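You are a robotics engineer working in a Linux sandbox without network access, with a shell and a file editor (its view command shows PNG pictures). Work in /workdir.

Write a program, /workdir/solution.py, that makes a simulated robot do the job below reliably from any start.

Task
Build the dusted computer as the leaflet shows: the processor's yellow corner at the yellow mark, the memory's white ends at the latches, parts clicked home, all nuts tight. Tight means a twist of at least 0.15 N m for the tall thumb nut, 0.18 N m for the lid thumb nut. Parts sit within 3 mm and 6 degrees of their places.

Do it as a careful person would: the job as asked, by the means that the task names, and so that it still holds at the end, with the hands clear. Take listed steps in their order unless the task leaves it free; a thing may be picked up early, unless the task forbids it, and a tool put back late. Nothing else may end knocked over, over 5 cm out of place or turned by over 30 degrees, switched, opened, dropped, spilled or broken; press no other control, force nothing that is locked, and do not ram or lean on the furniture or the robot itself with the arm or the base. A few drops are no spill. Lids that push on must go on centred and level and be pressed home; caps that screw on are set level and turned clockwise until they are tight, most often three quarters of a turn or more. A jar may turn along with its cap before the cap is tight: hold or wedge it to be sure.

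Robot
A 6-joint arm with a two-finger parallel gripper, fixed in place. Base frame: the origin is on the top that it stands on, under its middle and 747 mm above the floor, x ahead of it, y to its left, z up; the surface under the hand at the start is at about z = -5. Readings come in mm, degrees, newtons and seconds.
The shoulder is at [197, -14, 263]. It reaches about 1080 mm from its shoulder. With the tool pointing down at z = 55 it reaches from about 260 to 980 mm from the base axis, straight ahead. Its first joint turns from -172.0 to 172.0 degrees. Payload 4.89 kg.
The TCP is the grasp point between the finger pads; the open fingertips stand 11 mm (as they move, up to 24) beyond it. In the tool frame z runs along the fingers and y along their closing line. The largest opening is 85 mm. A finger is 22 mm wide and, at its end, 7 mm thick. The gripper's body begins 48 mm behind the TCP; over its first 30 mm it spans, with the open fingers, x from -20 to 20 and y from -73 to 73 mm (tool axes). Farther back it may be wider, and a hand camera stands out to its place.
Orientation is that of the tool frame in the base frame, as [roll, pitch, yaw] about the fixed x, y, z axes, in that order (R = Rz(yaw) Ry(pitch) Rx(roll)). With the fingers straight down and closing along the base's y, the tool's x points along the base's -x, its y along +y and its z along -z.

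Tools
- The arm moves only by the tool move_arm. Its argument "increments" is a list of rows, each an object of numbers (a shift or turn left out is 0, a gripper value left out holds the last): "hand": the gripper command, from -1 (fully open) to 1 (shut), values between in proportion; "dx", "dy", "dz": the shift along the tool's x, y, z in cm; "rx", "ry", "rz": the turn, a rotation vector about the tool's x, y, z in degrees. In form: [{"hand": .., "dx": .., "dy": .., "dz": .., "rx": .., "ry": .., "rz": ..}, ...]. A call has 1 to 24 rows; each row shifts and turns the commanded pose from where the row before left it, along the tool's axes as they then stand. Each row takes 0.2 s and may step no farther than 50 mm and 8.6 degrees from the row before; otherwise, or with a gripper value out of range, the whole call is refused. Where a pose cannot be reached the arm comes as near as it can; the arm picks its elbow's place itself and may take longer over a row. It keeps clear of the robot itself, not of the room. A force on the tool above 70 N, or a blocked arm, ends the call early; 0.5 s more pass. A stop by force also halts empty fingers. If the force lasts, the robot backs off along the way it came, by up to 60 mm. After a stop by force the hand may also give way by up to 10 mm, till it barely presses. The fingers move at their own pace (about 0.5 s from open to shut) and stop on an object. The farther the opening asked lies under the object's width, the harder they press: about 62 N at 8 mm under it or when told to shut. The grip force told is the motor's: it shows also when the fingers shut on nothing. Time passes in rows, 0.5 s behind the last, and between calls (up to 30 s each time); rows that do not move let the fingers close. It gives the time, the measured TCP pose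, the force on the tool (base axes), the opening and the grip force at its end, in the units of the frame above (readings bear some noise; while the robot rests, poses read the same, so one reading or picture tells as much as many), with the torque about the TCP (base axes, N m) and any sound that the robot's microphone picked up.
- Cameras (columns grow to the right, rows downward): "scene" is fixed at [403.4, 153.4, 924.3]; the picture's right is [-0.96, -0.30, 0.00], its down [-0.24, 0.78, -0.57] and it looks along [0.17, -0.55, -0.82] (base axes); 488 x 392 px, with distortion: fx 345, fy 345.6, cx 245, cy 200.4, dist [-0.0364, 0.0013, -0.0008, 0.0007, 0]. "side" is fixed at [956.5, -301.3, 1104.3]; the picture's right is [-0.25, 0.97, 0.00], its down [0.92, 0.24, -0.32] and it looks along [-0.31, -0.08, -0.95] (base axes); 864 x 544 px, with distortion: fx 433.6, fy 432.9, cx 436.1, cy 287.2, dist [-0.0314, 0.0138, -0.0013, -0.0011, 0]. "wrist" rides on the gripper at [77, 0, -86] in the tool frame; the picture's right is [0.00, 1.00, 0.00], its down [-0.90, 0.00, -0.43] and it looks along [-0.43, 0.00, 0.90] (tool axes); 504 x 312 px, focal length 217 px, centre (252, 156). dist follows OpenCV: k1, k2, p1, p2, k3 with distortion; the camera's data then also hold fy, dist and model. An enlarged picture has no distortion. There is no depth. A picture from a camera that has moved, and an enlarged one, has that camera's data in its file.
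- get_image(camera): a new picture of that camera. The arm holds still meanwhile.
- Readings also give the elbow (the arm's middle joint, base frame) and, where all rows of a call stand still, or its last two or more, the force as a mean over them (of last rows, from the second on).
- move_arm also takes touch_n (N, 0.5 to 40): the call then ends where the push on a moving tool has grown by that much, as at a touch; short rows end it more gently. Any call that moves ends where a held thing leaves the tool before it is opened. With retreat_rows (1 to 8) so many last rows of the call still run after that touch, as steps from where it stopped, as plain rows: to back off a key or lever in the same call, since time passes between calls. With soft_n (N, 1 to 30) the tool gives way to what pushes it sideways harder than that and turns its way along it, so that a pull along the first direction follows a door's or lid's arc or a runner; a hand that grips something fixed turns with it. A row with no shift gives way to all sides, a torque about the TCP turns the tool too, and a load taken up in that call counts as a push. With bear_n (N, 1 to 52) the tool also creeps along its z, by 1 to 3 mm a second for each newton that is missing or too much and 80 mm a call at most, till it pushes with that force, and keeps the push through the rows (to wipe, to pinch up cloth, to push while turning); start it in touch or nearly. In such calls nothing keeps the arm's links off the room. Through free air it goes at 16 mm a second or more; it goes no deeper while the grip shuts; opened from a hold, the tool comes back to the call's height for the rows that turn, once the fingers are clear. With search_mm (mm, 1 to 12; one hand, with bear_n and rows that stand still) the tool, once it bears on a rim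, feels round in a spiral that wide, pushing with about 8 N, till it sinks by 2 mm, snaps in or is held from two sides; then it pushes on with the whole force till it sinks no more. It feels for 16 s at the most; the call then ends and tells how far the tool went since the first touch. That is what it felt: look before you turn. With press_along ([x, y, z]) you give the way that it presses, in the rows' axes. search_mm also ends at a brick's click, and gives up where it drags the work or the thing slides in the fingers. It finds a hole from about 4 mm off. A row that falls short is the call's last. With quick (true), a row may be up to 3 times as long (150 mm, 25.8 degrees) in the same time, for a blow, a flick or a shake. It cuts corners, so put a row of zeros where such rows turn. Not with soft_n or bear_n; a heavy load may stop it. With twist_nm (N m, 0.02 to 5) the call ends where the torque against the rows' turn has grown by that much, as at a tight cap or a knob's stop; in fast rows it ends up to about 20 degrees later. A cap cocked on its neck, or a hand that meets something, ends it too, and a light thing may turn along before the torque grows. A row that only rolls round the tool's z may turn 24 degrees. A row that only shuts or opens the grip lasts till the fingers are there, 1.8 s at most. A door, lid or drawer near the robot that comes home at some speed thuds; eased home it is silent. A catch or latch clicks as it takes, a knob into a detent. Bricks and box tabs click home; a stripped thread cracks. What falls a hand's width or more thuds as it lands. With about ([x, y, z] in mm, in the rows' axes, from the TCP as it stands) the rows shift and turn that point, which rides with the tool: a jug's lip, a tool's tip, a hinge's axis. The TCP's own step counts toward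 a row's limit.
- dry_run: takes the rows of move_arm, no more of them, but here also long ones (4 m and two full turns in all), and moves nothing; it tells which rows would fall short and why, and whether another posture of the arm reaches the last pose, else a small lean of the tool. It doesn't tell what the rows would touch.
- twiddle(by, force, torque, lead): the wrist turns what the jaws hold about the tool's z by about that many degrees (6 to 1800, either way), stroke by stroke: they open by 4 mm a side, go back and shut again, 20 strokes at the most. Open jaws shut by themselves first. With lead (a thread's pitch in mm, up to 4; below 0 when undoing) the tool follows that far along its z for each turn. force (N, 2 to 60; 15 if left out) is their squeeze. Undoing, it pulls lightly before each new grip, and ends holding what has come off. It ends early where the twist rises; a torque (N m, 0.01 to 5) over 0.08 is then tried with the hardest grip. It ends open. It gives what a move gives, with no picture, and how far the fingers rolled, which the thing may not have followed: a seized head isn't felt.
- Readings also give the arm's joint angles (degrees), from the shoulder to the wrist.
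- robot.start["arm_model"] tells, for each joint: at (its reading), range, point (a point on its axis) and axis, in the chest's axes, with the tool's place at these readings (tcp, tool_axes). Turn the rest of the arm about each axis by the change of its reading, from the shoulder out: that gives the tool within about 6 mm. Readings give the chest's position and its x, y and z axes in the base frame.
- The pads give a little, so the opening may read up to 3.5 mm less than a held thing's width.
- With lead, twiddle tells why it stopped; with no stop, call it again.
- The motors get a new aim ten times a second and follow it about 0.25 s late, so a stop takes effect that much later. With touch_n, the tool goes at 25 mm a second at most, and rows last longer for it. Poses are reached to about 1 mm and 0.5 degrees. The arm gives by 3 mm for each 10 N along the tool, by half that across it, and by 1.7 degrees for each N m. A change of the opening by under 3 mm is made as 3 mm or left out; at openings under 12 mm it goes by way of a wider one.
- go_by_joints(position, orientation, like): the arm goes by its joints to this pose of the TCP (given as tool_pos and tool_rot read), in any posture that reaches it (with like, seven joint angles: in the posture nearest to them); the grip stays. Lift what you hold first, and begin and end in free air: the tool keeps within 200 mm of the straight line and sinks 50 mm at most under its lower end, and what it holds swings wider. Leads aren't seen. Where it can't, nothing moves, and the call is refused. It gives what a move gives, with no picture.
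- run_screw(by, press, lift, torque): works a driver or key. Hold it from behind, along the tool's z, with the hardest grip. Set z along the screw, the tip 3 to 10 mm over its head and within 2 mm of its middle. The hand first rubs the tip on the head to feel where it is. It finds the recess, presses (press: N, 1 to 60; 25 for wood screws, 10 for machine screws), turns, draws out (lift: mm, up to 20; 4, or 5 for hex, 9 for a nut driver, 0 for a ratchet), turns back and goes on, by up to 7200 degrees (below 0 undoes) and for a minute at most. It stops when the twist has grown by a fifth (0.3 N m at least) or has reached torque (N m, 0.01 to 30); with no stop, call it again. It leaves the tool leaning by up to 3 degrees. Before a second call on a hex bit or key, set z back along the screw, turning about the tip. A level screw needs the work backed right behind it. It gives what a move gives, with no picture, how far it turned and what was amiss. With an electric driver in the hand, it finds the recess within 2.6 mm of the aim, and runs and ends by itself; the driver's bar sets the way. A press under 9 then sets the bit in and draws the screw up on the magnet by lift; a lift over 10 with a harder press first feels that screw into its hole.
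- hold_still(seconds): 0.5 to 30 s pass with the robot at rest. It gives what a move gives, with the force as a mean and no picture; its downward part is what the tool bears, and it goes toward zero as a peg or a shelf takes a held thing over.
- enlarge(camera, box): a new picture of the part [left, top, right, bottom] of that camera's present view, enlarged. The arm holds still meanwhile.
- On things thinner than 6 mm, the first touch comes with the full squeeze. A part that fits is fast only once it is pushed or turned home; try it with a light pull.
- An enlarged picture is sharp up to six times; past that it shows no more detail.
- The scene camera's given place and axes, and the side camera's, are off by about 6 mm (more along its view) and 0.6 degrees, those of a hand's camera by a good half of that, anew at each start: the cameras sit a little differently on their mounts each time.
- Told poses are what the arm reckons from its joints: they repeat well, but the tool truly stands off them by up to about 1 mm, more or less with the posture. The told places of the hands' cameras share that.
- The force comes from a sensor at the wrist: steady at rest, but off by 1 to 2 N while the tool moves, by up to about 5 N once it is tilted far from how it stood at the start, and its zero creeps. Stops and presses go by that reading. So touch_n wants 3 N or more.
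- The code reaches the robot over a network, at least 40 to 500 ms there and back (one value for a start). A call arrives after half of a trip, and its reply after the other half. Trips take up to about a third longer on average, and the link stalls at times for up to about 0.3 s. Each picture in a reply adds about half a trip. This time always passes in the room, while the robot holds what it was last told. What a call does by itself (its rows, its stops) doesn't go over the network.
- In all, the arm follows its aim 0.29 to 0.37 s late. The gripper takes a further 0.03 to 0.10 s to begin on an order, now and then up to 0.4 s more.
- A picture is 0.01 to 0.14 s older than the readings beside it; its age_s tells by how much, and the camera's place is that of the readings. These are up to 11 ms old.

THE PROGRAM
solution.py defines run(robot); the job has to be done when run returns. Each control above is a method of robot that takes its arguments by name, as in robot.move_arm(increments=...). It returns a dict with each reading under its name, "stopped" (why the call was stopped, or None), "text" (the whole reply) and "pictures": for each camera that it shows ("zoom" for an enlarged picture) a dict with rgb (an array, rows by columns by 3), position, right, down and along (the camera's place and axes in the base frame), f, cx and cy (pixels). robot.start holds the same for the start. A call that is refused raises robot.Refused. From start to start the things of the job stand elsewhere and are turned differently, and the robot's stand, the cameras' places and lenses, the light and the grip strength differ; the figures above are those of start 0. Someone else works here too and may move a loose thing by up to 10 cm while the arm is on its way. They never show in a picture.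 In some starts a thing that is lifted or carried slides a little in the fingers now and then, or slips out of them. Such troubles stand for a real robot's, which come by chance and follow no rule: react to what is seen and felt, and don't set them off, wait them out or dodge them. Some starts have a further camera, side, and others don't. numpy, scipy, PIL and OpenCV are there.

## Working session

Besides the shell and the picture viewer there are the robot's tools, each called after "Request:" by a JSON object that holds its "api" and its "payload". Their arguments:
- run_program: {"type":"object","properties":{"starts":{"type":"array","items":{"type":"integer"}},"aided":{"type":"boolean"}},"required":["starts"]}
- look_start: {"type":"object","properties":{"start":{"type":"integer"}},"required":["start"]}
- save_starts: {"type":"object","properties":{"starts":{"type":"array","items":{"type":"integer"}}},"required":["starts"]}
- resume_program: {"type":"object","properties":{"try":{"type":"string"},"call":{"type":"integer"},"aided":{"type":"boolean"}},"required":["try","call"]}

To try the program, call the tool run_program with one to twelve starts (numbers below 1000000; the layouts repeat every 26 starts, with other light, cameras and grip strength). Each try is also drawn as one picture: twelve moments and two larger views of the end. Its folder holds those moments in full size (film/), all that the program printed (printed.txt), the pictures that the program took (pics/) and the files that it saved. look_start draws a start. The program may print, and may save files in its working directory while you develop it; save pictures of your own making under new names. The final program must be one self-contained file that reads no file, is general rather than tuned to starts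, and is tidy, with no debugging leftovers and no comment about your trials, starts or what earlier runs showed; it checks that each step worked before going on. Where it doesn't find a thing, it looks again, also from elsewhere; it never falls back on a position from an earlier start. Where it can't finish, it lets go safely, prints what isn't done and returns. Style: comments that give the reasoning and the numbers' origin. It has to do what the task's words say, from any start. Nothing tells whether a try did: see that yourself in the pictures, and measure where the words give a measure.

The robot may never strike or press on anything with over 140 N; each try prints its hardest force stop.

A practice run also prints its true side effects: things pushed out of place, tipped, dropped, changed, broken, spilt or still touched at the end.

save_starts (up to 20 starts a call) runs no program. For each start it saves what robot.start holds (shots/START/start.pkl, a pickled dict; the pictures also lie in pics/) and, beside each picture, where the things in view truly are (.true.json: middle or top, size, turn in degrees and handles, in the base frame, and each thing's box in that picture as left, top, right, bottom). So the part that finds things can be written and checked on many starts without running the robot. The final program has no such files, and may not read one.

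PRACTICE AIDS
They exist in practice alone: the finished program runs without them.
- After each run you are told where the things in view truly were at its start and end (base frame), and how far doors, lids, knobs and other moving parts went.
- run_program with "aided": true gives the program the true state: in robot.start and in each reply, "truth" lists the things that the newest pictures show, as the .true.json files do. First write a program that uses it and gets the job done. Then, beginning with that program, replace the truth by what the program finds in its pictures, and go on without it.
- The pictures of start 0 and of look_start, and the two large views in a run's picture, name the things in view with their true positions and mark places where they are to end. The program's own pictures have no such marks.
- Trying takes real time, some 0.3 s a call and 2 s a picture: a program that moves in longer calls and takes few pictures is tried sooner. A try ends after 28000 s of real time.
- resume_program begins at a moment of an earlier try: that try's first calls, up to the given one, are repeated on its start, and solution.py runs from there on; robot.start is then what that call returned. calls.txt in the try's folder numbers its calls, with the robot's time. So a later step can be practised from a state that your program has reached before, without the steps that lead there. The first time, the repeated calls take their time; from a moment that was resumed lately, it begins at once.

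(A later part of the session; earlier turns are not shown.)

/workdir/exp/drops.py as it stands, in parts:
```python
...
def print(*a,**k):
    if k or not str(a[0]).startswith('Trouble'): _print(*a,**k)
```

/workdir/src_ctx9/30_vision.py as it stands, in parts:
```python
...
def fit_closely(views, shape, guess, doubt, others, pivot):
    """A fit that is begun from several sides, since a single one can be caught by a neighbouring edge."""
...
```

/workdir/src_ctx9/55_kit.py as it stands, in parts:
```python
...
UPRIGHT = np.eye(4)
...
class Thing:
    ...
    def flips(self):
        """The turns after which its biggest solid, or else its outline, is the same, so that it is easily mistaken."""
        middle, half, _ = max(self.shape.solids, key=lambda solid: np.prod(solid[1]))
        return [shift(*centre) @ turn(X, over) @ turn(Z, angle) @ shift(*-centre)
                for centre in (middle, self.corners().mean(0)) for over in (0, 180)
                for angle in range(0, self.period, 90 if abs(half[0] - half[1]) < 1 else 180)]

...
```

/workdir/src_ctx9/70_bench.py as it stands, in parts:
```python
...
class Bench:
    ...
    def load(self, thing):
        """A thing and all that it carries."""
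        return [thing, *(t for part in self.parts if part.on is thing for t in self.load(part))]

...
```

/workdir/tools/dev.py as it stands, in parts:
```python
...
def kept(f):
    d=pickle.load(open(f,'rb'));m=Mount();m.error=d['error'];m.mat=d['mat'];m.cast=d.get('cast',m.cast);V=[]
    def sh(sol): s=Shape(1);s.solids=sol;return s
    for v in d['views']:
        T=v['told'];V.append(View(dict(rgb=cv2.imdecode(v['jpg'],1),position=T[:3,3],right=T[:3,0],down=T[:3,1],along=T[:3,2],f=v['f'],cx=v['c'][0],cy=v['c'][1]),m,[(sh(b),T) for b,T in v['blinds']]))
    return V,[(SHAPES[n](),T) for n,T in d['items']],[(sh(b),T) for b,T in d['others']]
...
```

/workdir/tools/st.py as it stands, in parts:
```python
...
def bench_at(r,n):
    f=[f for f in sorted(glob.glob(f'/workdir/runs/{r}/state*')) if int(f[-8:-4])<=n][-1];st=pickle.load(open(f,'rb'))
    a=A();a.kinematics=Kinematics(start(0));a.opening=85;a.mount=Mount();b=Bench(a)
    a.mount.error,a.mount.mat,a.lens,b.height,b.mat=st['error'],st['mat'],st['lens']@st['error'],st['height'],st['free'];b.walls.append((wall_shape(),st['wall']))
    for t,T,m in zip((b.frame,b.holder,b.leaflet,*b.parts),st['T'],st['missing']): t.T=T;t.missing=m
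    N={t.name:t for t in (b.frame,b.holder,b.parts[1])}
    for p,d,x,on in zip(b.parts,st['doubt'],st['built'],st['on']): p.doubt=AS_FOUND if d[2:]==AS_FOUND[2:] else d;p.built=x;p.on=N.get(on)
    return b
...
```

```bash
cd /workdir && sed -n 130,275p src/55_kit.py && sed -n 1,60p tools/dev.py && cat exp/dev_shim.py 2>/dev/null | head -5; ls tools exp; sed -n 1,80p tools/build.py
```

```text
    def corners(self, margin=0.0):
        """The corners of a box round it, in its own frame."""
        return lattice(*zip(self.shape.points.min(0) - margin, self.shape.points.max(0) + margin))

    def flips(self):
        """The turns after which its biggest solid, or else its outline, is the same, so that it is easily mistaken."""
        middle, half, _ = max(self.shape.solids, key=lambda solid: np.prod(solid[1]))
        return [shift(*centre) @ turn(X, over) @ turn(Z, angle) @ shift(*-centre)
                for centre in (middle, self.corners().mean(0)) for over in (0, 180)
                for angle in range(0, self.period, 90 if abs(half[0] - half[1]) < 1 else 180)]

    def rank(self, T):
        """The number of the rest that is nearest to a pose."""
        return int(np.argmax([rest[2, :3] @ T[2, :3] for rest in self.rests]))

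    @property
    def rest(self):
        return self.rests[self.rank(self.T)]

    @property
    def pivot(self):
        """The point about which it leans if it stands in a slot, with the axes of its rest."""
        return inv(self.rest) @ shift(z=10)

    @property
    def lie(self):
        """Its pose without the tilt that a fit, or the play in a slot, gives it."""
        if self.doubt is AS_FOUND and angle_between(self.rest[2, :3], self.T[2, :3]) > 2.5:
            return self.T
        return level(self.T @ self.pivot) @ inv(self.pivot)

    @property
    def middle(self):
        return apply(self.T, self.corners().mean(0))


class Seat:
    """Where a part goes: T is its pose in a base. It begins to go in at depth above that, and meets
    resistance at catch above it at the most. slack is the span of the places from which it finds its way in."""

    def __init__(self, base, T, depth, catch=0.0, slack=0.8):
        self.base, self.T, self.depth, self.catch, self.slack = base, T, depth, catch, slack

    def turned(self, angle):
        return Seat(self.base, self.T @ turn(Z, angle), self.depth, self.catch, self.slack)

    @property
    def pose(self):
        return self.T if self.base is None else self.base.T @ self.T


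class Part(Thing):
    """A thing to build in, which it is by one of its grips.

    If it lies so that none of these can be had, it is taken by one of its pinches and put down in a better
    place or rest. berth is its seat in the holder, and play how exactly it sits there. pitch is a nut's, and
    contacts is the height of a board's thin lower rim.
    """

    def __init__(self, name, shape, seat, grips, pinches, berth=None, play=None, snaps=False, pitch=0, contacts=0,
                 **more):
        super().__init__(name, shape, **more)
        self.seat, self.grips, self.pinches = seat, grips, pinches
        self.berth, self.play, self.snaps, self.pitch, self.contacts = berth, play, snaps, pitch, contacts
        self.built = False

    @property
    def seats(self):
        """Its seat in each turn in which it fits."""
        return [self.seat.turned(angle) for angle in range(0, 360, max(self.period, 30))]

    def seat_reached(self):
        """The seat that it is in, or only has to be pressed or turned into; else None."""
        for seat in self.seats:
            miss = to_twist(inv(seat.pose) @ self.T)
            if (norm(miss[:2]) < 2 and miss[2] < seat.catch + 2 and norm(miss[3:5]) < 6
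                    and abs(miss[5]) < (16 if self.period == ANY_TURN else 5)):
                return seat
        return None

    def is_berthed(self):
        """Whether it is in its place in the holder, if perhaps leaning."""
        if self.berth is None:
            return False
        distance, angle = apart(self.berth.pose @ self.pivot, self.T @ self.pivot)
        return distance < 4 and angle < 4 + 1.5 * self.berth.depth

    def fetching_grips(self, T, rest, depth, cramped):
        """Grips for taking it from a pose and putting it down in a rest, depth deep in a slot."""
        heights = apply(T, self.shape.points)[:, 2]
        floor = min(1.8, 0.15 * np.ptp(heights))
        grounds = [T[2] - (0, 0, 0, heights.min() + floor), rest[2] - (0, 0, 0, depth + floor)]
        askews = (0, -7, 7, -14, 14, -21, 21) if T[2, 2] > 0.99 and self.period != ANY_TURN and not cramped else (0,)
        return [grip for pinch in self.pinches for grip in pinch.grips(self.shape, grounds, askews, cramped)]


def kit(frame, holder):
    """The parts in the order of the leaflet. Their rests are listed from the handiest to the least handy."""
    def in_frame(x, y, z, *depths, **more):
        return Seat(frame, shift(x, y, z), *depths, **more)

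    def in_holder(x, heading=0):
        return Seat(holder, flat(x, 0, 3, heading), 13, 4.5)

    sides = (X, -X, Y, -Y, -Z)
    # The gaps between the socket's guides are no wider than a finger, but a leaning finger's corner fits in.
    processor = Part("processor", processor_shape(), in_frame(-40, 18, 21, 3),
                     top_grips(37.5, (5.3, 0, 0), ACROSS_X + ACROSS_Y, (13, 25), floor=-0.8, spare=10),
                     box_pinches((0, 0, 0.9), (37.5, 37.5, 1.8), "xy"),
                     Seat(holder, shift(90, 40, 25), 0), ON_THE_PEDESTAL,
                     ups=[*(unit(side + TIPPING * Z) for side in sides[:4]), -Z])
    sink = Part("heat sink", sink_shape(), in_frame(-40, 18, 25.6, 17),
                top_grips(51.8, (0, 0, 17), ACROSS_X, FORWARD, depth=6),
                box_pinches((0, 0, 14), (51.8, 52, 20), "xy"), period=180, ups=(X, -X, -Z))
    tall_nuts = [Part("tall nut", tall_nut_shape(), in_frame(-40, y, 28.5, 14.1, 4.5),
                      top_grips(24.9, (0, 0, 27.5), ALL_ROUND), round_pinches(24.9, 26, 37) + round_pinches(14, 0, 14),
                      pitch=0.7, period=ANY_TURN, ups=((0.978, 0, 0.208), -Z), usual=1)  # on the rims of head and foot
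                 for y in (-26, 62)]
    fan = Part("fan", fan_shape(), Seat(sink, shift(z=24.1), 5, 5),
               top_grips(49.9, (0, 0, 7), ACROSS_X + ACROSS_Y, FORWARD, depth=4),
               box_pinches((0, 0, 7), (49.9, 49.9, 13.8), "xy"), snaps=True, period=90, ups=sides)
    # In the holder the hand's knuckle only just clears the drive, so there is a higher grip in reserve.
    sticks = [Part("memory stick", memory_shape(), in_frame(x, 12, 18, 11, 7.5),
                   slot_grips(7.1, 20, ACROSS_X, spare=7) + top_grips(7.1, (0, 0, 25), ACROSS_X, spare=7, cost=90),
                   box_pinches((0, 0, 22), (7.1, 133, 24), "x") + box_pinches((0, 0, 17), (4, 120, 34), "z"),
                   in_holder(berth), LEANING_IN_X, snaps=True, contacts=7.5, ups=(Y, -Y, X, -X, -Z))
              for x, berth in ((18, -104), (44, -64))]
    card = Part("network card", card_shape(), in_frame(-60, -70, 18, 6.5, 7.5), slot_grips(4.9, 32, ACROSS_Y),
                box_pinches((0, 0, 29), (69.5, 4.9, 42), "xy") + box_pinches((0, 0, 25), (25, 3, 49.7), "z"),
                in_holder(30, -90), LEANING_IN_Y, snaps=True, contacts=8, ups=sides)
    power = Part("power module", power_shape(), in_frame(22, -75, 18, 9, 9.5),
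                 top_grips(48, (0, 0, 21), ACROSS_X, spare=8),
                 box_pinches((0, 0, 24), (48, 10, 24), "xy") + box_pinches((0, 0, 18), (48, 8.4, 35.9), "z"),
                 snaps=True, period=180, ups=(Y, -Y, X, -X, -Z), usual=1)
    drive = Part("drive", drive_shape(), in_frame(94, 0, 12, 20, 2), slot_grips(7, 50, ACROSS_X),
                 box_pinches((0, 0, 35), (7, 99.8, 69.9), "xz"),
                 in_holder(-20), LEANING_IN_X, snaps=True, period=180, ups=(Y, -Y, X, -X, -Z))
    by_handle = [grip for askew in (0, -6, 6) for grip in top_grips(
        16, (0, 0, 18), ACROSS_Y, LEANS, depth=8, floor=6.5, spare=16, cost=15 * abs(askew), askew=askew)]
    lid = Part("lid", lid_shape(), in_frame(0, 0, 90, 14, slack=1.5),
               by_handle + top_grips(79, (0, 0, 18), ACROSS_X, LEANS, floor=6.5, cost=60),
               box_pinches((0, 0, 17), (79, 16, 21), "xy"), period=180, bulk=lid_bulk())
    lid_nuts = [Part("lid nut", lid_nut_shape(), in_frame(120 * side, 90 * side, 94, 10, 3.3),
                     top_grips(28, (0, 0, 4.5), ALL_ROUND), round_pinches(28, 4.2, 15),
                     pitch=1.0, period=ANY_TURN, ups=(X, -Z)) for side in (1, -1)]
    return [processor, sink, *tall_nuts, fan, *sticks, card, power, drive, lid, *lid_nuts]
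import pickle,sys,glob,cv2,numpy as np,json,time,itertools
from scipy.spatial.transform import Rotation
np.set_printoptions(suppress=True,precision=2,linewidth=170)
for f in sorted(glob.glob('/workdir/src/*.py')): exec(compile(open(f).read(),f,'exec'))
def overlay(view,items,others=(),crop=True,sc=1,pad=25):
    im=view.rgb[...,::-1];im=(255*np.clip(im/max(60,np.percentile(im,99.5)),0,1)**.8).astype(np.uint8)
    im=cv2.resize(im,None,fx=sc,fy=sc,interpolation=cv2.INTER_CUBIC);A=[]
    for shape,T in items:
        _,px,_=view.outline(shape,T,others);A.append(px*sc)
        for u,v in px*sc-.5: cv2.circle(im,(int(u*16),int(v*16)),12,(255,0,255),-1,cv2.LINE_AA,4)
    A=np.vstack(A)
    if crop and len(A):
        lo=np.maximum(A.min(0)-pad,0).astype(int);hi=(A.max(0)+pad).astype(int);im=im[lo[1]:hi[1],lo[0]:hi[0]]
    return im
def sheet(ims,n,w,h,name='/workdir/out/m.png'):
    out=[]
    for im in ims:
        s=min(w/im.shape[1],h/im.shape[0]);im=cv2.resize(im,(int(im.shape[1]*s),int(im.shape[0]*s)),interpolation=cv2.INTER_AREA if s<1 else cv2.INTER_CUBIC)
        c=np.zeros((h,w,3),np.uint8);c[:im.shape[0],:im.shape[1]]=im;out.append(c)
    while len(out)%n: out.append(out[0]*0)
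    cv2.imwrite(name,np.vstack([np.hstack(out[i:i+n]) for i in range(0,len(out),n)]))
def fit_params(views,build,p0,T,doubt,mount=None,reaches=(2,1.5,1,.7,.5,.5),others=(),fitf=False,sig=2):
    "fit pose + shape parameters (+ mount). build(**params)->Shape"
    keys=list(p0);n=len(keys);f0=[v.focal for v in views]
    x=np.r_[np.zeros(6),to_twist(mount.error) if mount else np.zeros(6),0,[p0[k] for k in keys]].astype(float);x0=x.copy();x0[6:12]=0
    D=np.r_[doubt,MOUNT_DOUBT,1 if fitf else 1e-4,np.full(n,sig)]
    counts=[];orig=Shape._shares
    def mk(x,record=False):
        it=iter(counts)
        def sh(self,l,least):
            if record: r=orig(self,l,least);counts.append(r);return r
            return next(it)
        if record: counts.clear()
        Shape._shares=sh
        try:
            s=build(**dict(zip(keys,x[13:])));P=T@from_twist(x[:6])
            if mount: mount.error=from_twist(x[6:12])
            for v,f in zip(views,f0): v.focal=f*(1+x[12]/100)
            return s,P,[s.outline(apply(inv(P),v.camera[:3,3]))[0] for v in views]
        finally: Shape._shares=orig
    for reach in reaches:
        s,P,allp=mk(x,True);M=[]
        for k,v in enumerate(views):
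            for m in match_edges([v],s,P,reach,others):
                from scipy.spatial import cKDTree
                M.append((k,cKDTree(allp[k]).query(m[1])[1],m))
        def res(x):
            s,P,allp=mk(x);return np.concatenate([((views[k].project(allp[k][i],P)-m[3])*m[2]).sum(1) for k,i,m in M])
        r=res(x);J=np.array([(res(x+d)-r)/.01 for d in .01*np.eye(len(x))]).T
        w=np.concatenate([m[4] for k,i,m in M]);wd=np.concatenate([np.full(len(i),m[5]) for k,i,m in M])
        for _ in range(5):
            t=w/(1+(r/(.35*wd))**2)**2/(.35*wd)**2
            st=-np.linalg.solve(J.T@(t[:,None]*J)+np.diag(D**-2.),J.T@(t*r)+(x-x0)/D**2);x=x+st;r=r+J@st
    s,P,_=mk(x,True)
    print('pose',to_twist(P),'yaw %.2f'%bearing(P[:3,0]),'up',P[:3,2].round(4)*57.3,'support %.2f'%np.mean((abs(r)<1)&(w>.15)),'med %.2f'%np.median(abs(r)),*(('mount',x[6:12],'f',x[12]) if mount else ()))
    print(', '.join(f'{k}={v:.2f}' for k,v in zip(keys,x[13:])))
    return s,P
def load(pattern,mount): return [View(pickle.load(open(f,'rb')),mount) for f in sorted(glob.glob(pattern))]
def truth(i):
    T={}
exp:
base.py
dropdata.py
drops.py
dry.py
e1.py
e2.py
e3.py
e4.py
e5.py
e6.py
near.py
self.py
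t1.py
tw.py

tools:
ba.py
build.py
case.py
clue.py
col.py
det.py
det2.py
dev.py
devtail.py
drops.py
ed.py
far.py
feas.py
hand.py
hues.py
inhand.py
l
lay.py
leaf.py
leaf2.py
lg
lidfit.py
loc.py
loc2.py
loc3.py
m.py
meas1.py
meas2.py
meas3.py
mont.py
pick.py
plan.py
ps.py
reach.py
selfc.py
slides.py
slides2.py
st.py
tl.py
tr
v.py
way.py
"build.py [final] [state.pkl] [extra.py]"
import sys,glob,re,base64,zlib
s='\n\n\n'.join(open(f).read().strip('\n') for f in sorted(glob.glob('/workdir/src/*.py')))+'\n'
if 'final' in sys.argv:
    s=s.replace('DEV.restore(self) or ','')
    s=''.join(l for l in s.splitlines(True) if not l.lstrip().startswith('DEV.'))
    assert 'DEV' not in s
else:
    st=[a for a in sys.argv if a.endswith('.pkl')]
    for a in sys.argv[1:]:
        if a.endswith('.py'): s+='\n'+open(a).read()
    s+='\nSTATE=%r\n'%(base64.b64encode(zlib.compress(open(st[0],'rb').read())) if st else None)+open('/workdir/tools/devtail.py').read()
compile(s,'solution.py','exec');open('/workdir/solution.py','w').write(s);print(len(s.splitlines()),'lines')
```

```bash
cd /workdir && cat tools/devtail.py && sed -n 60,100p tools/dev.py && ls runs | tail -20 && du -sh runs && df -h /workdir | tail -1
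```

```text
import pickle, time, traceback, base64, zlib
np.set_printoptions(suppress=True, precision=2, linewidth=250, legacy='1.25')
class Dev:
    NAMES={'frame':'computer frame','holder':'parts holder','tall nut':'tall thumb nut','fan':'cooling fan','drive':'solid state drive','lid':'window lid','lid nut':'lid thumb nut'}
    def __init__(s): s.f=None;s.n=0;s.k=0;s.truth={};s.t0=time.time();s.t=0;s.bench=None
    def wrap(s,robot):
        s.f=open('log.txt','w');s.rng=np.random.default_rng(int(abs(robot.start['tool_pos'][0])*1000+time.time()))
        class R:
            start=robot.start;Refused=robot.Refused
            def __getattr__(_,name):
                def f(**kw):
                    s.n+=1;drop=name=='move_arm' and s.sabotage(kw)
                    r=getattr(robot,name)(**kw)
                    if drop: s.log('DROP',r['text'].split('\n')[-1][:40]);s.n+=1;r=robot.move_arm(increments=[{'hand':1}])
                    s.take(r);return r
                return f
        s.take(robot.start);return R()
    drops={};fuse=None;holding=None;span=(3,32)
    def sabotage(s,kw):
        b=s.bench;held=b and b.held
        if held is not s.holding:
            s.holding=held;s.fuse=None
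            if held and min(s.drops.get(held.name,0),0.35 if held.rest is not UPRIGHT else 0.6 if held.name[-3:] in('nut','ick') else 1)>s.rng.random(): s.fuse=int(s.rng.integers(*s.span));s.drops[held.name]-=1
        rows=kw['increments']
        if s.fuse is None or 'bear_n' in kw or 'hand' in rows[0]: return False
        if s.fuse>=len(rows): s.fuse-=len(rows);return False
        rows[s.fuse]['hand']=max(-1,1-2*(b.arm.opening+14)/85);kw['increments']=rows[:s.fuse+3];s.fuse=None
        return True
    def take(s,r):
        D={}
        for t in r.get('truth') or []: D.setdefault(t['name'],[]).append(t)
        s.truth.update(D)
    def fmt(s,x):
        if isinstance(x,(float,np.floating)): return '%.2f'%x
        if isinstance(x,np.ndarray) and x.shape==(4,4):
            e=Rotation.from_matrix(x[:3,:3]).as_euler('xyz',degrees=True);return '<%.1f %.1f %.1f|%.1f %.1f %.1f>'%(*x[:3,3],*e)
        if isinstance(x,(list,tuple,np.ndarray)): return '['+' '.join(s.fmt(v) for v in x)+']'
        return str(x)
    def log(s,*a):
        if s.f: print('%d'%s.n,*map(s.fmt,a),file=s.f,flush=True)
    def call(s,arm,control,kw):
        r=arm.reply;o={k:v for k,v in kw.items() if k not in('increments','press_along')}
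        known=('time','tool_pos','tool_rot','ft_force','ft_torque','grip_width','grasp_force','joint angles','elbow','chest','joints allow','mean force')
        extra=[l for l in r['text'].split('\n') if l and not l.startswith(known)]
        b=s.bench;rel=inv(b.frame.T)@arm.tool@(b.in_hand if b.held else np.eye(4)) if b and b.frame.T is not None else arm.tool
        s.log('  .',control[:5],len(kw.get('increments',())),*['%s=%s'%(k,s.fmt(v)) for k,v in o.items()],'t%d'%r['time'],rel,'F',(np.round(b.frame.T[:3,:3].T@r['ft_force'],1) if b and b.frame.T is not None else r['ft_force']),'w',r['grip_width'],r['grasp_force'],*extra)
    def keep(s,name,views,items=(),others=()):
        s.k+=1
        pickle.dump(dict(views=[dict(jpg=cv2.imencode('.jpg',v.rgb,[1,96,cv2.IMWRITE_JPEG_SAMPLING_FACTOR,0x111111])[1],told=v.told,f=v.focal,c=v.centre,blinds=[(b.solids,T) for b,T in v.blinds]) for v in views],error=views[0].mount.error,mat=views[0].mount.mat,cast=views[0].mount.cast,items=[(t.name,T) for t,T in items],others=[(b.solids,T) for b,T in others]),open('v%04d_%s.pkl'%(s.n,name.replace(' ','')),'wb'))
    def seen(s,what,thing,fit,*a):
        e=''
        L=s.truth.get(s.NAMES.get(thing.name,thing.name))
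        if L and fit.T is not None:
            m=apply(fit.T,(0,0,L[0]['size'][2]/2));t=min(L,key=lambda t:norm(m-t['centre']));e='err '+s.fmt(m-t['centre'])
        s.log(what,thing.name,fit.T,'sup',fit.support,fit.count,'merit',fit.merit,e,*a)
    def mark(s,label,builder):
        b=s.bench;a=b.arm
        st=dict(wall=b.walls[-1][1],missing=[t.missing for t in (b.frame,b.holder,b.leaflet,*b.parts)],doubt=[p.doubt for p in b.parts],n=s.n,error=a.mount.error,mat=a.mount.mat,cast=a.mount.cast,lens=a.told_lens,height=b.height,T=[t.T for t in (b.frame,b.holder,b.leaflet,*b.parts)],built=[p.built for p in b.parts],on=[p.on and p.on.name for p in b.parts],free=getattr(b,'mat',None))
        pickle.dump(st,open('state%04d.pkl'%s.n,'wb'));s.log('=====',label,'real %d'%(time.time()-s.t0))
    def restore(s,builder):
        s.bench=b=builder.bench;a=b.arm
        if not STATE: return False
        st=pickle.loads(zlib.decompress(base64.b64decode(STATE)));s.n+=st['n'];a.mount.cast=st.get('cast',a.mount.cast)
        a.mount.error,a.mount.mat,a.told_lens,b.height,b.mat=st['error'],st['mat'],st['lens'],st['height'],st['free'];b.walls.append((wall_shape(),st['wall']))
        for t,T in zip((b.frame,b.holder,b.leaflet,*b.parts),st['T']): t.T=T;t.missing=T is None
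        for t,m in zip((b.frame,b.holder,b.leaflet,*b.parts),st.get('missing',())): t.missing=m
        for p,d in zip(b.parts,st.get('doubt',())): p.doubt=AS_FOUND if d[2:]==AS_FOUND[2:] else d
        for p,x in zip(b.parts,st['built']): p.built=x
        N={t.name:t for t in (b.frame,b.holder,b.parts[1])}
        for k,p in enumerate(b.parts): p.on=N.get(st['on'][k]) if 'on' in st else p.seat.base if p.built else b.holder if p.berth else None
        return True
DEV=Dev()
_run=run
def run(robot):
    try: _run(DEV.wrap(robot))
    except Exception: DEV.log(traceback.format_exc());print(traceback.format_exc()[-700:])
    DEV.log('end real',time.time()-DEV.t0)
    T={}
    for f in glob.glob(f'/workdir/shots/*/pics/*.true.json'):
        if int(f.split('/')[3])%26==i%26:
            for t in json.load(open(f))['things']:
                L=T.setdefault(t['name'],[])
                if all(norm(np.subtract(t['centre'],o['centre']))>8 for o in L): L.append(t)
    return T
def start(i): return pickle.load(open(f'/workdir/shots/{i}/start.pkl','rb'))

def stitched(i,k,verbose=False):
    P=[[pickle.load(open(f'/workdir/runs/008_start{i}/s{k}_{r}{c}.pkl','rb')) for c in range(3)] for r in range(2)]
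    I=[[p['rgb'].astype(np.float32)+.5 for p in row] for row in P];A=[np.ones(6)];b=[np.zeros(3)]
    for r in range(2):
        for c in range(3):
            for r2,c2 in ((r,c+1),(r+1,c)):
                if r2<2 and c2<3:
                    u,v=(I[r][c][:,-1],I[r2][c2][:,0]) if r2==r else (I[r][c][-1],I[r2][c2][0])
                    a=np.zeros(6);a[r*3+c]=1;a[r2*3+c2]=-1;A.append(a);b.append(np.median(np.log(v/u),0))
    g=np.exp(np.linalg.lstsq(np.array(A),np.array(b),rcond=None)[0])
    if verbose: print(i,k,g.T.round(2).tolist())
    p=dict(P[0][0]);p['rgb']=np.clip(np.vstack([np.hstack([I[r][c]*g[r*3+c] for c in range(3)]) for r in range(2)]),0,255).astype(np.uint8)
    p['truth']=[t for row in P for q in row for t in q['truth']]
    return p
def true_pose(t):
    n=t['name'];c=t['centre'];T=flat(*c,t['yaw'])
    if n=='tall thumb nut' and t['tilt']>45: return T@turn(Y,-78)@shift(z=-18.5)
    if n=='power module' and t['tilt']>45: return T@turn(X,90)@shift(z=-18)
    return T@shift(z=-t['size'][2]/2)
def kept(f):
    d=pickle.load(open(f,'rb'));m=Mount();m.error=d['error'];m.mat=d['mat'];m.cast=d.get('cast',m.cast);V=[]
    def sh(sol): s=Shape(1);s.solids=sol;return s
    for v in d['views']:
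        T=v['told'];V.append(View(dict(rgb=cv2.imdecode(v['jpg'],1),position=T[:3,3],right=T[:3,0],down=T[:3,1],along=T[:3,2],f=v['f'],cx=v['c'][0],cy=v['c'][1]),m,[(sh(b),T) for b,T in v['blinds']]))
    return V,[(SHAPES[n](),T) for n,T in d['items']],[(sh(b),T) for b,T in d['others']]
SHAPES={'frame':frame_shape,'holder':holder_shape,'leaflet':leaflet_shape,'processor':processor_shape,'heat sink':sink_shape,'tall nut':tall_nut_shape,'fan':fan_shape,'memory stick':memory_shape,'network card':card_shape,'power module':power_shape,'drive':drive_shape,'lid':lid_shape,'lid nut':lid_nut_shape}

def ortho(v,T,x0,x1,y0,y1,z,sc=20,tick=2,plane='xy'):
    "rectified picture of plane z (or plane xz at y=z, yz at x=z) in frame T, with grid ticks"
    xs=np.arange(x0,x1,1/sc);ys=np.arange(y1,y0,-1/sc);gx,gy=np.meshgrid(xs,ys);gz=gx*0+z
    P=np.dstack({'xy':[gx,gy,gz],'xz':[gx,gz,gy],'yz':[gz,gx,gy],'yx':[gy,gx,gz]}[plane])
    px=(v.project(P,T)-.5).astype(np.float32);im=cv2.remap(v.rgb[...,::-1],px,None,cv2.INTER_CUBIC)
032_start125
032_start126
032_start127
032_start129
033_start120
034_start120
035_start120
036_start114
036_start117
036_start120
036_start123
036_start125
036_start129
037_start130
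037_start131
037_start132
037_start138
037_start144
037_start145
038_start130
9.5G	runs
/dev/vda        252G   12G   71G  14% /
```

```bash
cd /workdir && cat > tools/flipchk.py <<'E'
exec(open('/workdir/tools/st.py').read())
b=bench_at('037_start130',100000)
P={p.name:p for p in b.parts}
for r in sorted(glob.glob('runs/03[678]_*')):
    out=[]
    for f in sorted(glob.glob(r+'/v*look.pkl')):
        d=pickle.load(open(f,'rb'))
        n=d['items'][0][0]
        if 'nut' not in n: continue
        V,items,others=kept(f);p=P[n];T=items[0][1]
        a=fit_closely(V,p.shape,T,(0.3,)*6,others,UPRIGHT);c=fit_closely(V,p.shape,T@p.flips()[1],(0.3,)*6,others,UPRIGHT)
        out.append('%s%s %.2f'%(n[0],'^' if T[2,2]>.8 else 'v' if T[2,2]<-.8 else '-',c.support*c.count/(a.support*a.count+1e-9)))
    print(r[5:],' '.join(out))
E
python3 tools/flipchk.py
```

```text
036_start114 t- 0.72 t- 0.92 t^ 0.73 t^ 0.72 t- 0.82 t- 0.83 t^ 0.82 t^ 0.80 l^ 1.00 l^ 0.91 l^ 0.92 l^ 0.85 l^ 0.91 l^ 0.93 l^ 0.93
036_start117 t- 0.82 t- 0.57 t^ 0.73 t^ 0.68 t- 0.68 t- 0.75 t- 0.61 t- 0.59 t^ 0.71 t^ 0.64 l^ 0.89 l^ 0.90 l^ 0.90 l^ 0.91
036_start120 t- 0.51 t- 0.54 t^ 0.75 t^ 0.72 t- 0.51 t- 0.52 t^ 0.71 t^ 0.74 l^ 0.92 l^ 0.93 l^ 0.93 l^ 0.95
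036_start123 t- 0.70 t- 0.72 tv 0.64 tv 0.61 t- 0.51 t- 0.50 t^ 0.72 t^ 0.71 t- 0.55 t- 0.51 t- 0.57 t- 0.55 t^ 0.74 t^ 0.68 l^ 0.90 l^ 0.90 l^ 0.90 l^ 0.90 l^ 0.90 l^ 0.90
036_start125 t- 0.53 t- 0.53 t^ 0.75 t^ 0.71 t- 0.53 t- 0.54 t^ 0.88 t^ 0.90 l^ 0.91 l^ 0.91 l^ 0.91 l^ 0.92
036_start129 t- 0.51 t- 0.51 t^ 0.72 t^ 0.70 t- 0.53 t- 0.52 t^ 0.73 t^ 0.72 l^ 0.86 l^ 0.91 l^ 0.91 l^ 0.91 l^ 0.90 l^ 0.90
037_start130 t- 0.52 t- 0.52 t^ 0.73 t^ 0.73 t- 0.52 t- 0.51 t^ 0.73 t^ 0.72 l^ 0.91 l^ 0.92 l^ 0.91 l^ 0.91 l^ 1.22 l^ 1.25 l^ 1.27 l^ 1.28 l^ 1.24 l^ 1.22 l^ 1.29 l^ 1.27 l^ 1.42 l^ 1.22 l^ 1.24 l^ 1.32 l^ 1.30 l^ 1.33 l^ 1.15 l^ 1.39 lv 0.79 lv 0.79 lv 0.74 lv 0.70
037_start131 t- 0.70 t- 0.70 t^ 0.72 t^ 0.69 t- 0.54 t- 0.54 t^ 0.71 t^ 0.71 l^ 0.91 l^ 0.91 l^ 0.93 l^ 0.92
037_start132 t- 0.48 t- 0.50 t^ 0.74 t^ 0.73 t- 0.61 t- 0.56 t^ 0.72 t^ 0.68 l^ 0.93 l^ 0.92 l^ 0.96 l^ 0.96
037_start138 t- 0.67 t- 0.72 t^ 0.74 t^ 0.71 t- 0.69 t- 0.72 t^ 0.73 t^ 0.71 l^ 0.90 l^ 0.91 l^ 0.90 l^ 0.91 l^ 0.89 l^ 0.90
037_start144 t- 0.70 t- 0.71 t^ 0.73 t^ 0.70 t- 0.53 t- 0.51 t^ 0.72 t^ 0.72 l^ 0.90 l^ 0.90 l^ 0.90 l^ 0.89
037_start145 t- 0.56 t- 0.53 t^ 0.75 t^ 0.71 t- 0.52 t- 0.54 t^ 0.72 t^ 0.72 l^ 0.90 l^ 0.91 l^ 0.91 l^ 0.91
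038_start130 lv 0.73 lv 0.74 l- 0.65 l- 0.65 l- 0.64 l- 0.76 lv 0.74 lv 0.73 l- 0.66
```

```bash
cd /workdir && sed -n 97,118p runs/038_start130/log.txt | cut -c1-260; sed -n 136,142p runs/038_start130/log.txt | cut -c1-260; cat src/40_kinematics.py
```

```text
1314 pulls [[20 -120.00 -0.00] [36 -150.00 0.00] [43 -30.00 -0.00] [43 -26.00 -15.00] [43 -26.00 15.00] [43 -15.00 -26.00]]
1314 way out <486.6 -90.4 44.1|180.0 0.0 126.8> [71.92 -96.06 0.01]
1315   . move_ 14 t1561 <355.6 -123.4 119.0|179.9 0.1 0.2> F [-0.20 -0.60 1.30] w 84.90 0.00
1318 refit lid nut <479.7 -81.3 7.8|0.1 -88.4 89.4> sup 0.92 197 merit 0.92 err [-0.36 0.20 0.01] by [0.55 0.08 0.04 0.00 -1.24 0.06]
1318 refit lid nut <479.5 -100.3 8.5|-179.8 -88.9 89.4> sup 0.74 200 merit 0.58 err [-0.43 -3.82 0.31] by [0.11 -0.04 0.17 0.02 0.59 0.00]
1319   . move_ 1 t1564 <355.5 -123.4 118.9|179.9 0.1 0.1> F [0.10 -0.60 1.40] w 0.00 50.70
1320   . move_ 6 touch_n=6 t1567 <355.3 -123.8 63.2|179.3 -0.7 0.1> F [0.30 -0.50 1.70] w 0.00 50.40
1321   . move_ 11 touch_n=4 t1569 <355.3 -123.8 49.7|179.3 -0.7 0.1> F [0.40 -0.70 2.40] w 0.00 50.70 stopped in row 9: the force on the tool changed by as much as was asked; the commanded pose now lies on the row's line, as far along as the tool got
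1322   . move_ 3 bear_n=15 t1570 <338.8 -124.6 52.4|179.2 -0.7 0.1> F [-0.20 -1.10 18.00] w 0.00 50.50
1323   . move_ 3 bear_n=15 t1572 <324.0 -123.8 48.0|179.3 -0.6 0.1> F [-1.40 0.30 8.50] w 0.00 50.30
1324   . move_ 3 bear_n=15 t1573 <310.7 -123.7 40.1|179.3 -0.8 0.1> F [0.60 -0.70 0.80] w 0.00 50.60
1325   . move_ 3 bear_n=15 t1574 <296.0 -124.2 30.2|179.3 -0.8 0.1> F [0.70 -0.40 0.70] w 0.00 50.70
1326   . move_ 3 bear_n=15 t1576 <283.9 -124.6 24.3|179.4 -1.1 0.2> F [14.50 -0.30 21.60] w 0.00 50.60
1327   . move_ 3 bear_n=15 t1577 <273.9 -124.3 24.2|179.4 -0.8 0.1> F [0.10 -0.50 1.60] w 0.00 51.10 stops so far: 1, the hardest at 70 N stopped in row 3: the force on the tool passed its limit at 70 N (the readings are from after the stop); the commanded pos
1328   . move_ 3 bear_n=15 t1578 <265.5 -124.7 24.4|179.4 -0.7 0.1> F [-0.30 -0.50 2.70] w 0.00 50.40 stops so far: 2, the hardest at 70 N stopped in row 3: the force on the tool passed its limit at 70 N (the readings are from after the stop); the commanded po
1329   . move_ 3 bear_n=15 t1580 <257.3 -125.4 24.4|179.4 -0.8 0.1> F [-1.10 -0.20 2.50] w 0.00 50.40 stops so far: 3, the hardest at 70 N stopped in row 3: the force on the tool passed its limit at 70 N (the readings are from after the stop); the commanded po
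1330   . move_ 7 touch_n=5 t1582 <257.7 -125.3 73.8|179.3 -0.8 0.1> F [0.40 -0.70 1.20] w 0.00 50.90 stops so far: 3, the hardest at 70 N
1331   . move_ 1 t1584 <257.7 -125.3 73.6|179.3 -0.8 0.1> F [0.20 -0.40 1.20] w 85.10 0.20 stops so far: 3, the hardest at 70 N
1331 ===== lid nut real 1125
1332   . move_ 24 t1589 <329.8 -124.5 172.5|-180.0 -24.9 174.2> F [-0.20 0.10 0.10] w 85.10 0.10 stops so far: 3, the hardest at 70 N
1338   . move_ 7 t1593 <251.5 -103.8 185.5|179.7 5.1 133.9> F [0.70 -0.90 0.90] w 85.10 0.00 stops so far: 3, the hardest at 70 N
1344   . move_ 12 t1597 <233.4 -234.9 139.1|-179.8 -45.0 73.8> F [0.20 1.10 -0.00] w 85.10 0.00 stops so far: 3, the hardest at 70 N
1379   . move_ 6 touch_n=5 t1637 <334.1 -120.3 26.5|-179.7 -44.9 62.4> F [0.20 0.80 -0.20] w 39.10 0.00 stops so far: 3, the hardest at 70 N
1381   . move_ 1 t1638 <334.2 -120.2 26.6|-179.7 -44.8 62.4> F [0.00 0.90 -0.20] w 26.00 61.70 stops so far: 3, the hardest at 70 N
1382   . move_ 5 touch_n=8 t1640 <339.9 -109.0 39.9|179.8 -0.5 -117.4> F [0.00 0.70 -0.40] w 26.00 63.00 stops so far: 3, the hardest at 70 N
1383   . move_ 20 t1645 <334.0 -117.0 93.2|-36.5 -89.8 119.7> F [0.80 -0.60 1.30] w 0.00 47.10 heard: thud stops so far: 3, the hardest at 70 N stopped in row 20: the held thing left the tool; the commanded pose is now the measured one
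1383 TROUBLE lid nut it slipped out of the fingers
1383 ===== lid nut real 1172
1384   . move_ 1 t1646 <335.2 -105.6 105.9|179.9 44.9 83.1> F [0.90 -0.30 1.20] w 84.90 0.00 stops so far: 3, the hardest at 70 N
# -------------------------------------------------------------- kinematics

class Kinematics:
    """Closed-form joint angles for the posture that the arm starts in (elbow up, wrist outward)."""

    def __init__(self, start):
        model = start["arm_model"]
        points = np.array(model["point"]) + start["chest position"]
        across = np.array(model["axis"][1])
        in_plane = points - np.outer(points @ across, across)
        self.root = points[0]
        self.upper_arm, self.forearm = norm(in_plane[3] - in_plane[1]), norm(in_plane[4] - in_plane[3])
        tcp = np.add(model["tcp"], start["chest position"])
        self.sideways = (tcp - self.root) @ across
        self.wrist = abs((tcp - points[4]) @ model["axis"][5])
        self.hand = abs((tcp - points[5]) @ model["axis"][6])
        self.low, self.high = np.array(model["range"]).T

    def solve(self, T):
        """Joint angles, the reach left over and the links from the elbow on as (from, to, radius), or None."""
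        tool_x, _, tool_z, tcp = T[:3].T
        wrist = tcp - self.hand * tool_z - self.root
        if norm(wrist[:2]) < self.sideways + 40:
            return None
        swing = np.arctan2(wrist[1], wrist[0]) - np.arcsin(self.sideways / norm(wrist[:2]))
        out, across = np.array([np.cos(swing), np.sin(swing), 0]), np.array([-np.sin(swing), np.cos(swing), 0])
        pitch = np.arctan2(-tool_z @ out, -tool_z[2])
        link = np.cos(pitch) * out - np.sin(pitch) * Z
        end = wrist - self.wrist * link - self.sideways * across
        bend = (end @ end - self.upper_arm ** 2 - self.forearm ** 2) / (2 * self.upper_arm * self.forearm)
        if abs(bend) >= 1:
            return None
        elbow = np.arccos(bend)
        shoulder = np.arctan2(end @ out, end[2]) - np.arctan2(self.forearm * np.sin(elbow),
                                                              self.upper_arm + self.forearm * bend)
        roll = np.arctan2(-tool_x @ np.cross(tool_z, link), -tool_x @ link)
        joints = np.degrees([swing, shoulder, 0, elbow, shoulder + elbow - pitch, np.arccos(tool_z @ across), roll])
        if (joints < self.low).any() or (joints > self.high).any():
            return None
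        knee = self.upper_arm * (np.sin(shoulder) * out + np.cos(shoulder) * Z)
        side = self.sideways * across
        links = [(knee + side, knee + side, 75), (knee, end, 45), (end - 15 * across, end + side, 42),
                 (end + side - 15 * link, wrist, 42), (wrist - 15 * tool_z, wrist + 90 * tool_z, 42)]
        links = [(self.root + a, self.root + b, radius) for a, b, radius in links]
        return joints, self.upper_arm + self.forearm - norm(end), links

    def tool_at(self, joints):
        swing, shoulder, _, elbow, wrist, splay, roll = np.radians(joints)
        out, across = np.array([np.cos(swing), np.sin(swing), 0]), np.array([-np.sin(swing), np.cos(swing), 0])

        def ray(angle):
            return np.sin(angle) * out + np.cos(angle) * Z

        pitch = shoulder + elbow - wrist
        link = ray(pitch + np.pi / 2)
        tool_z = np.cos(splay) * across - np.sin(splay) * ray(pitch)
        tool_x = -np.cos(roll) * link - np.sin(roll) * np.cross(tool_z, link)
        tcp = (self.root + self.upper_arm * ray(shoulder) + self.forearm * ray(shoulder + elbow)
               + self.sideways * across + self.wrist * link + self.hand * tool_z)
        return pose(np.array([tool_x, np.cross(tool_z, tool_x), tool_z]).T, tcp)
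```

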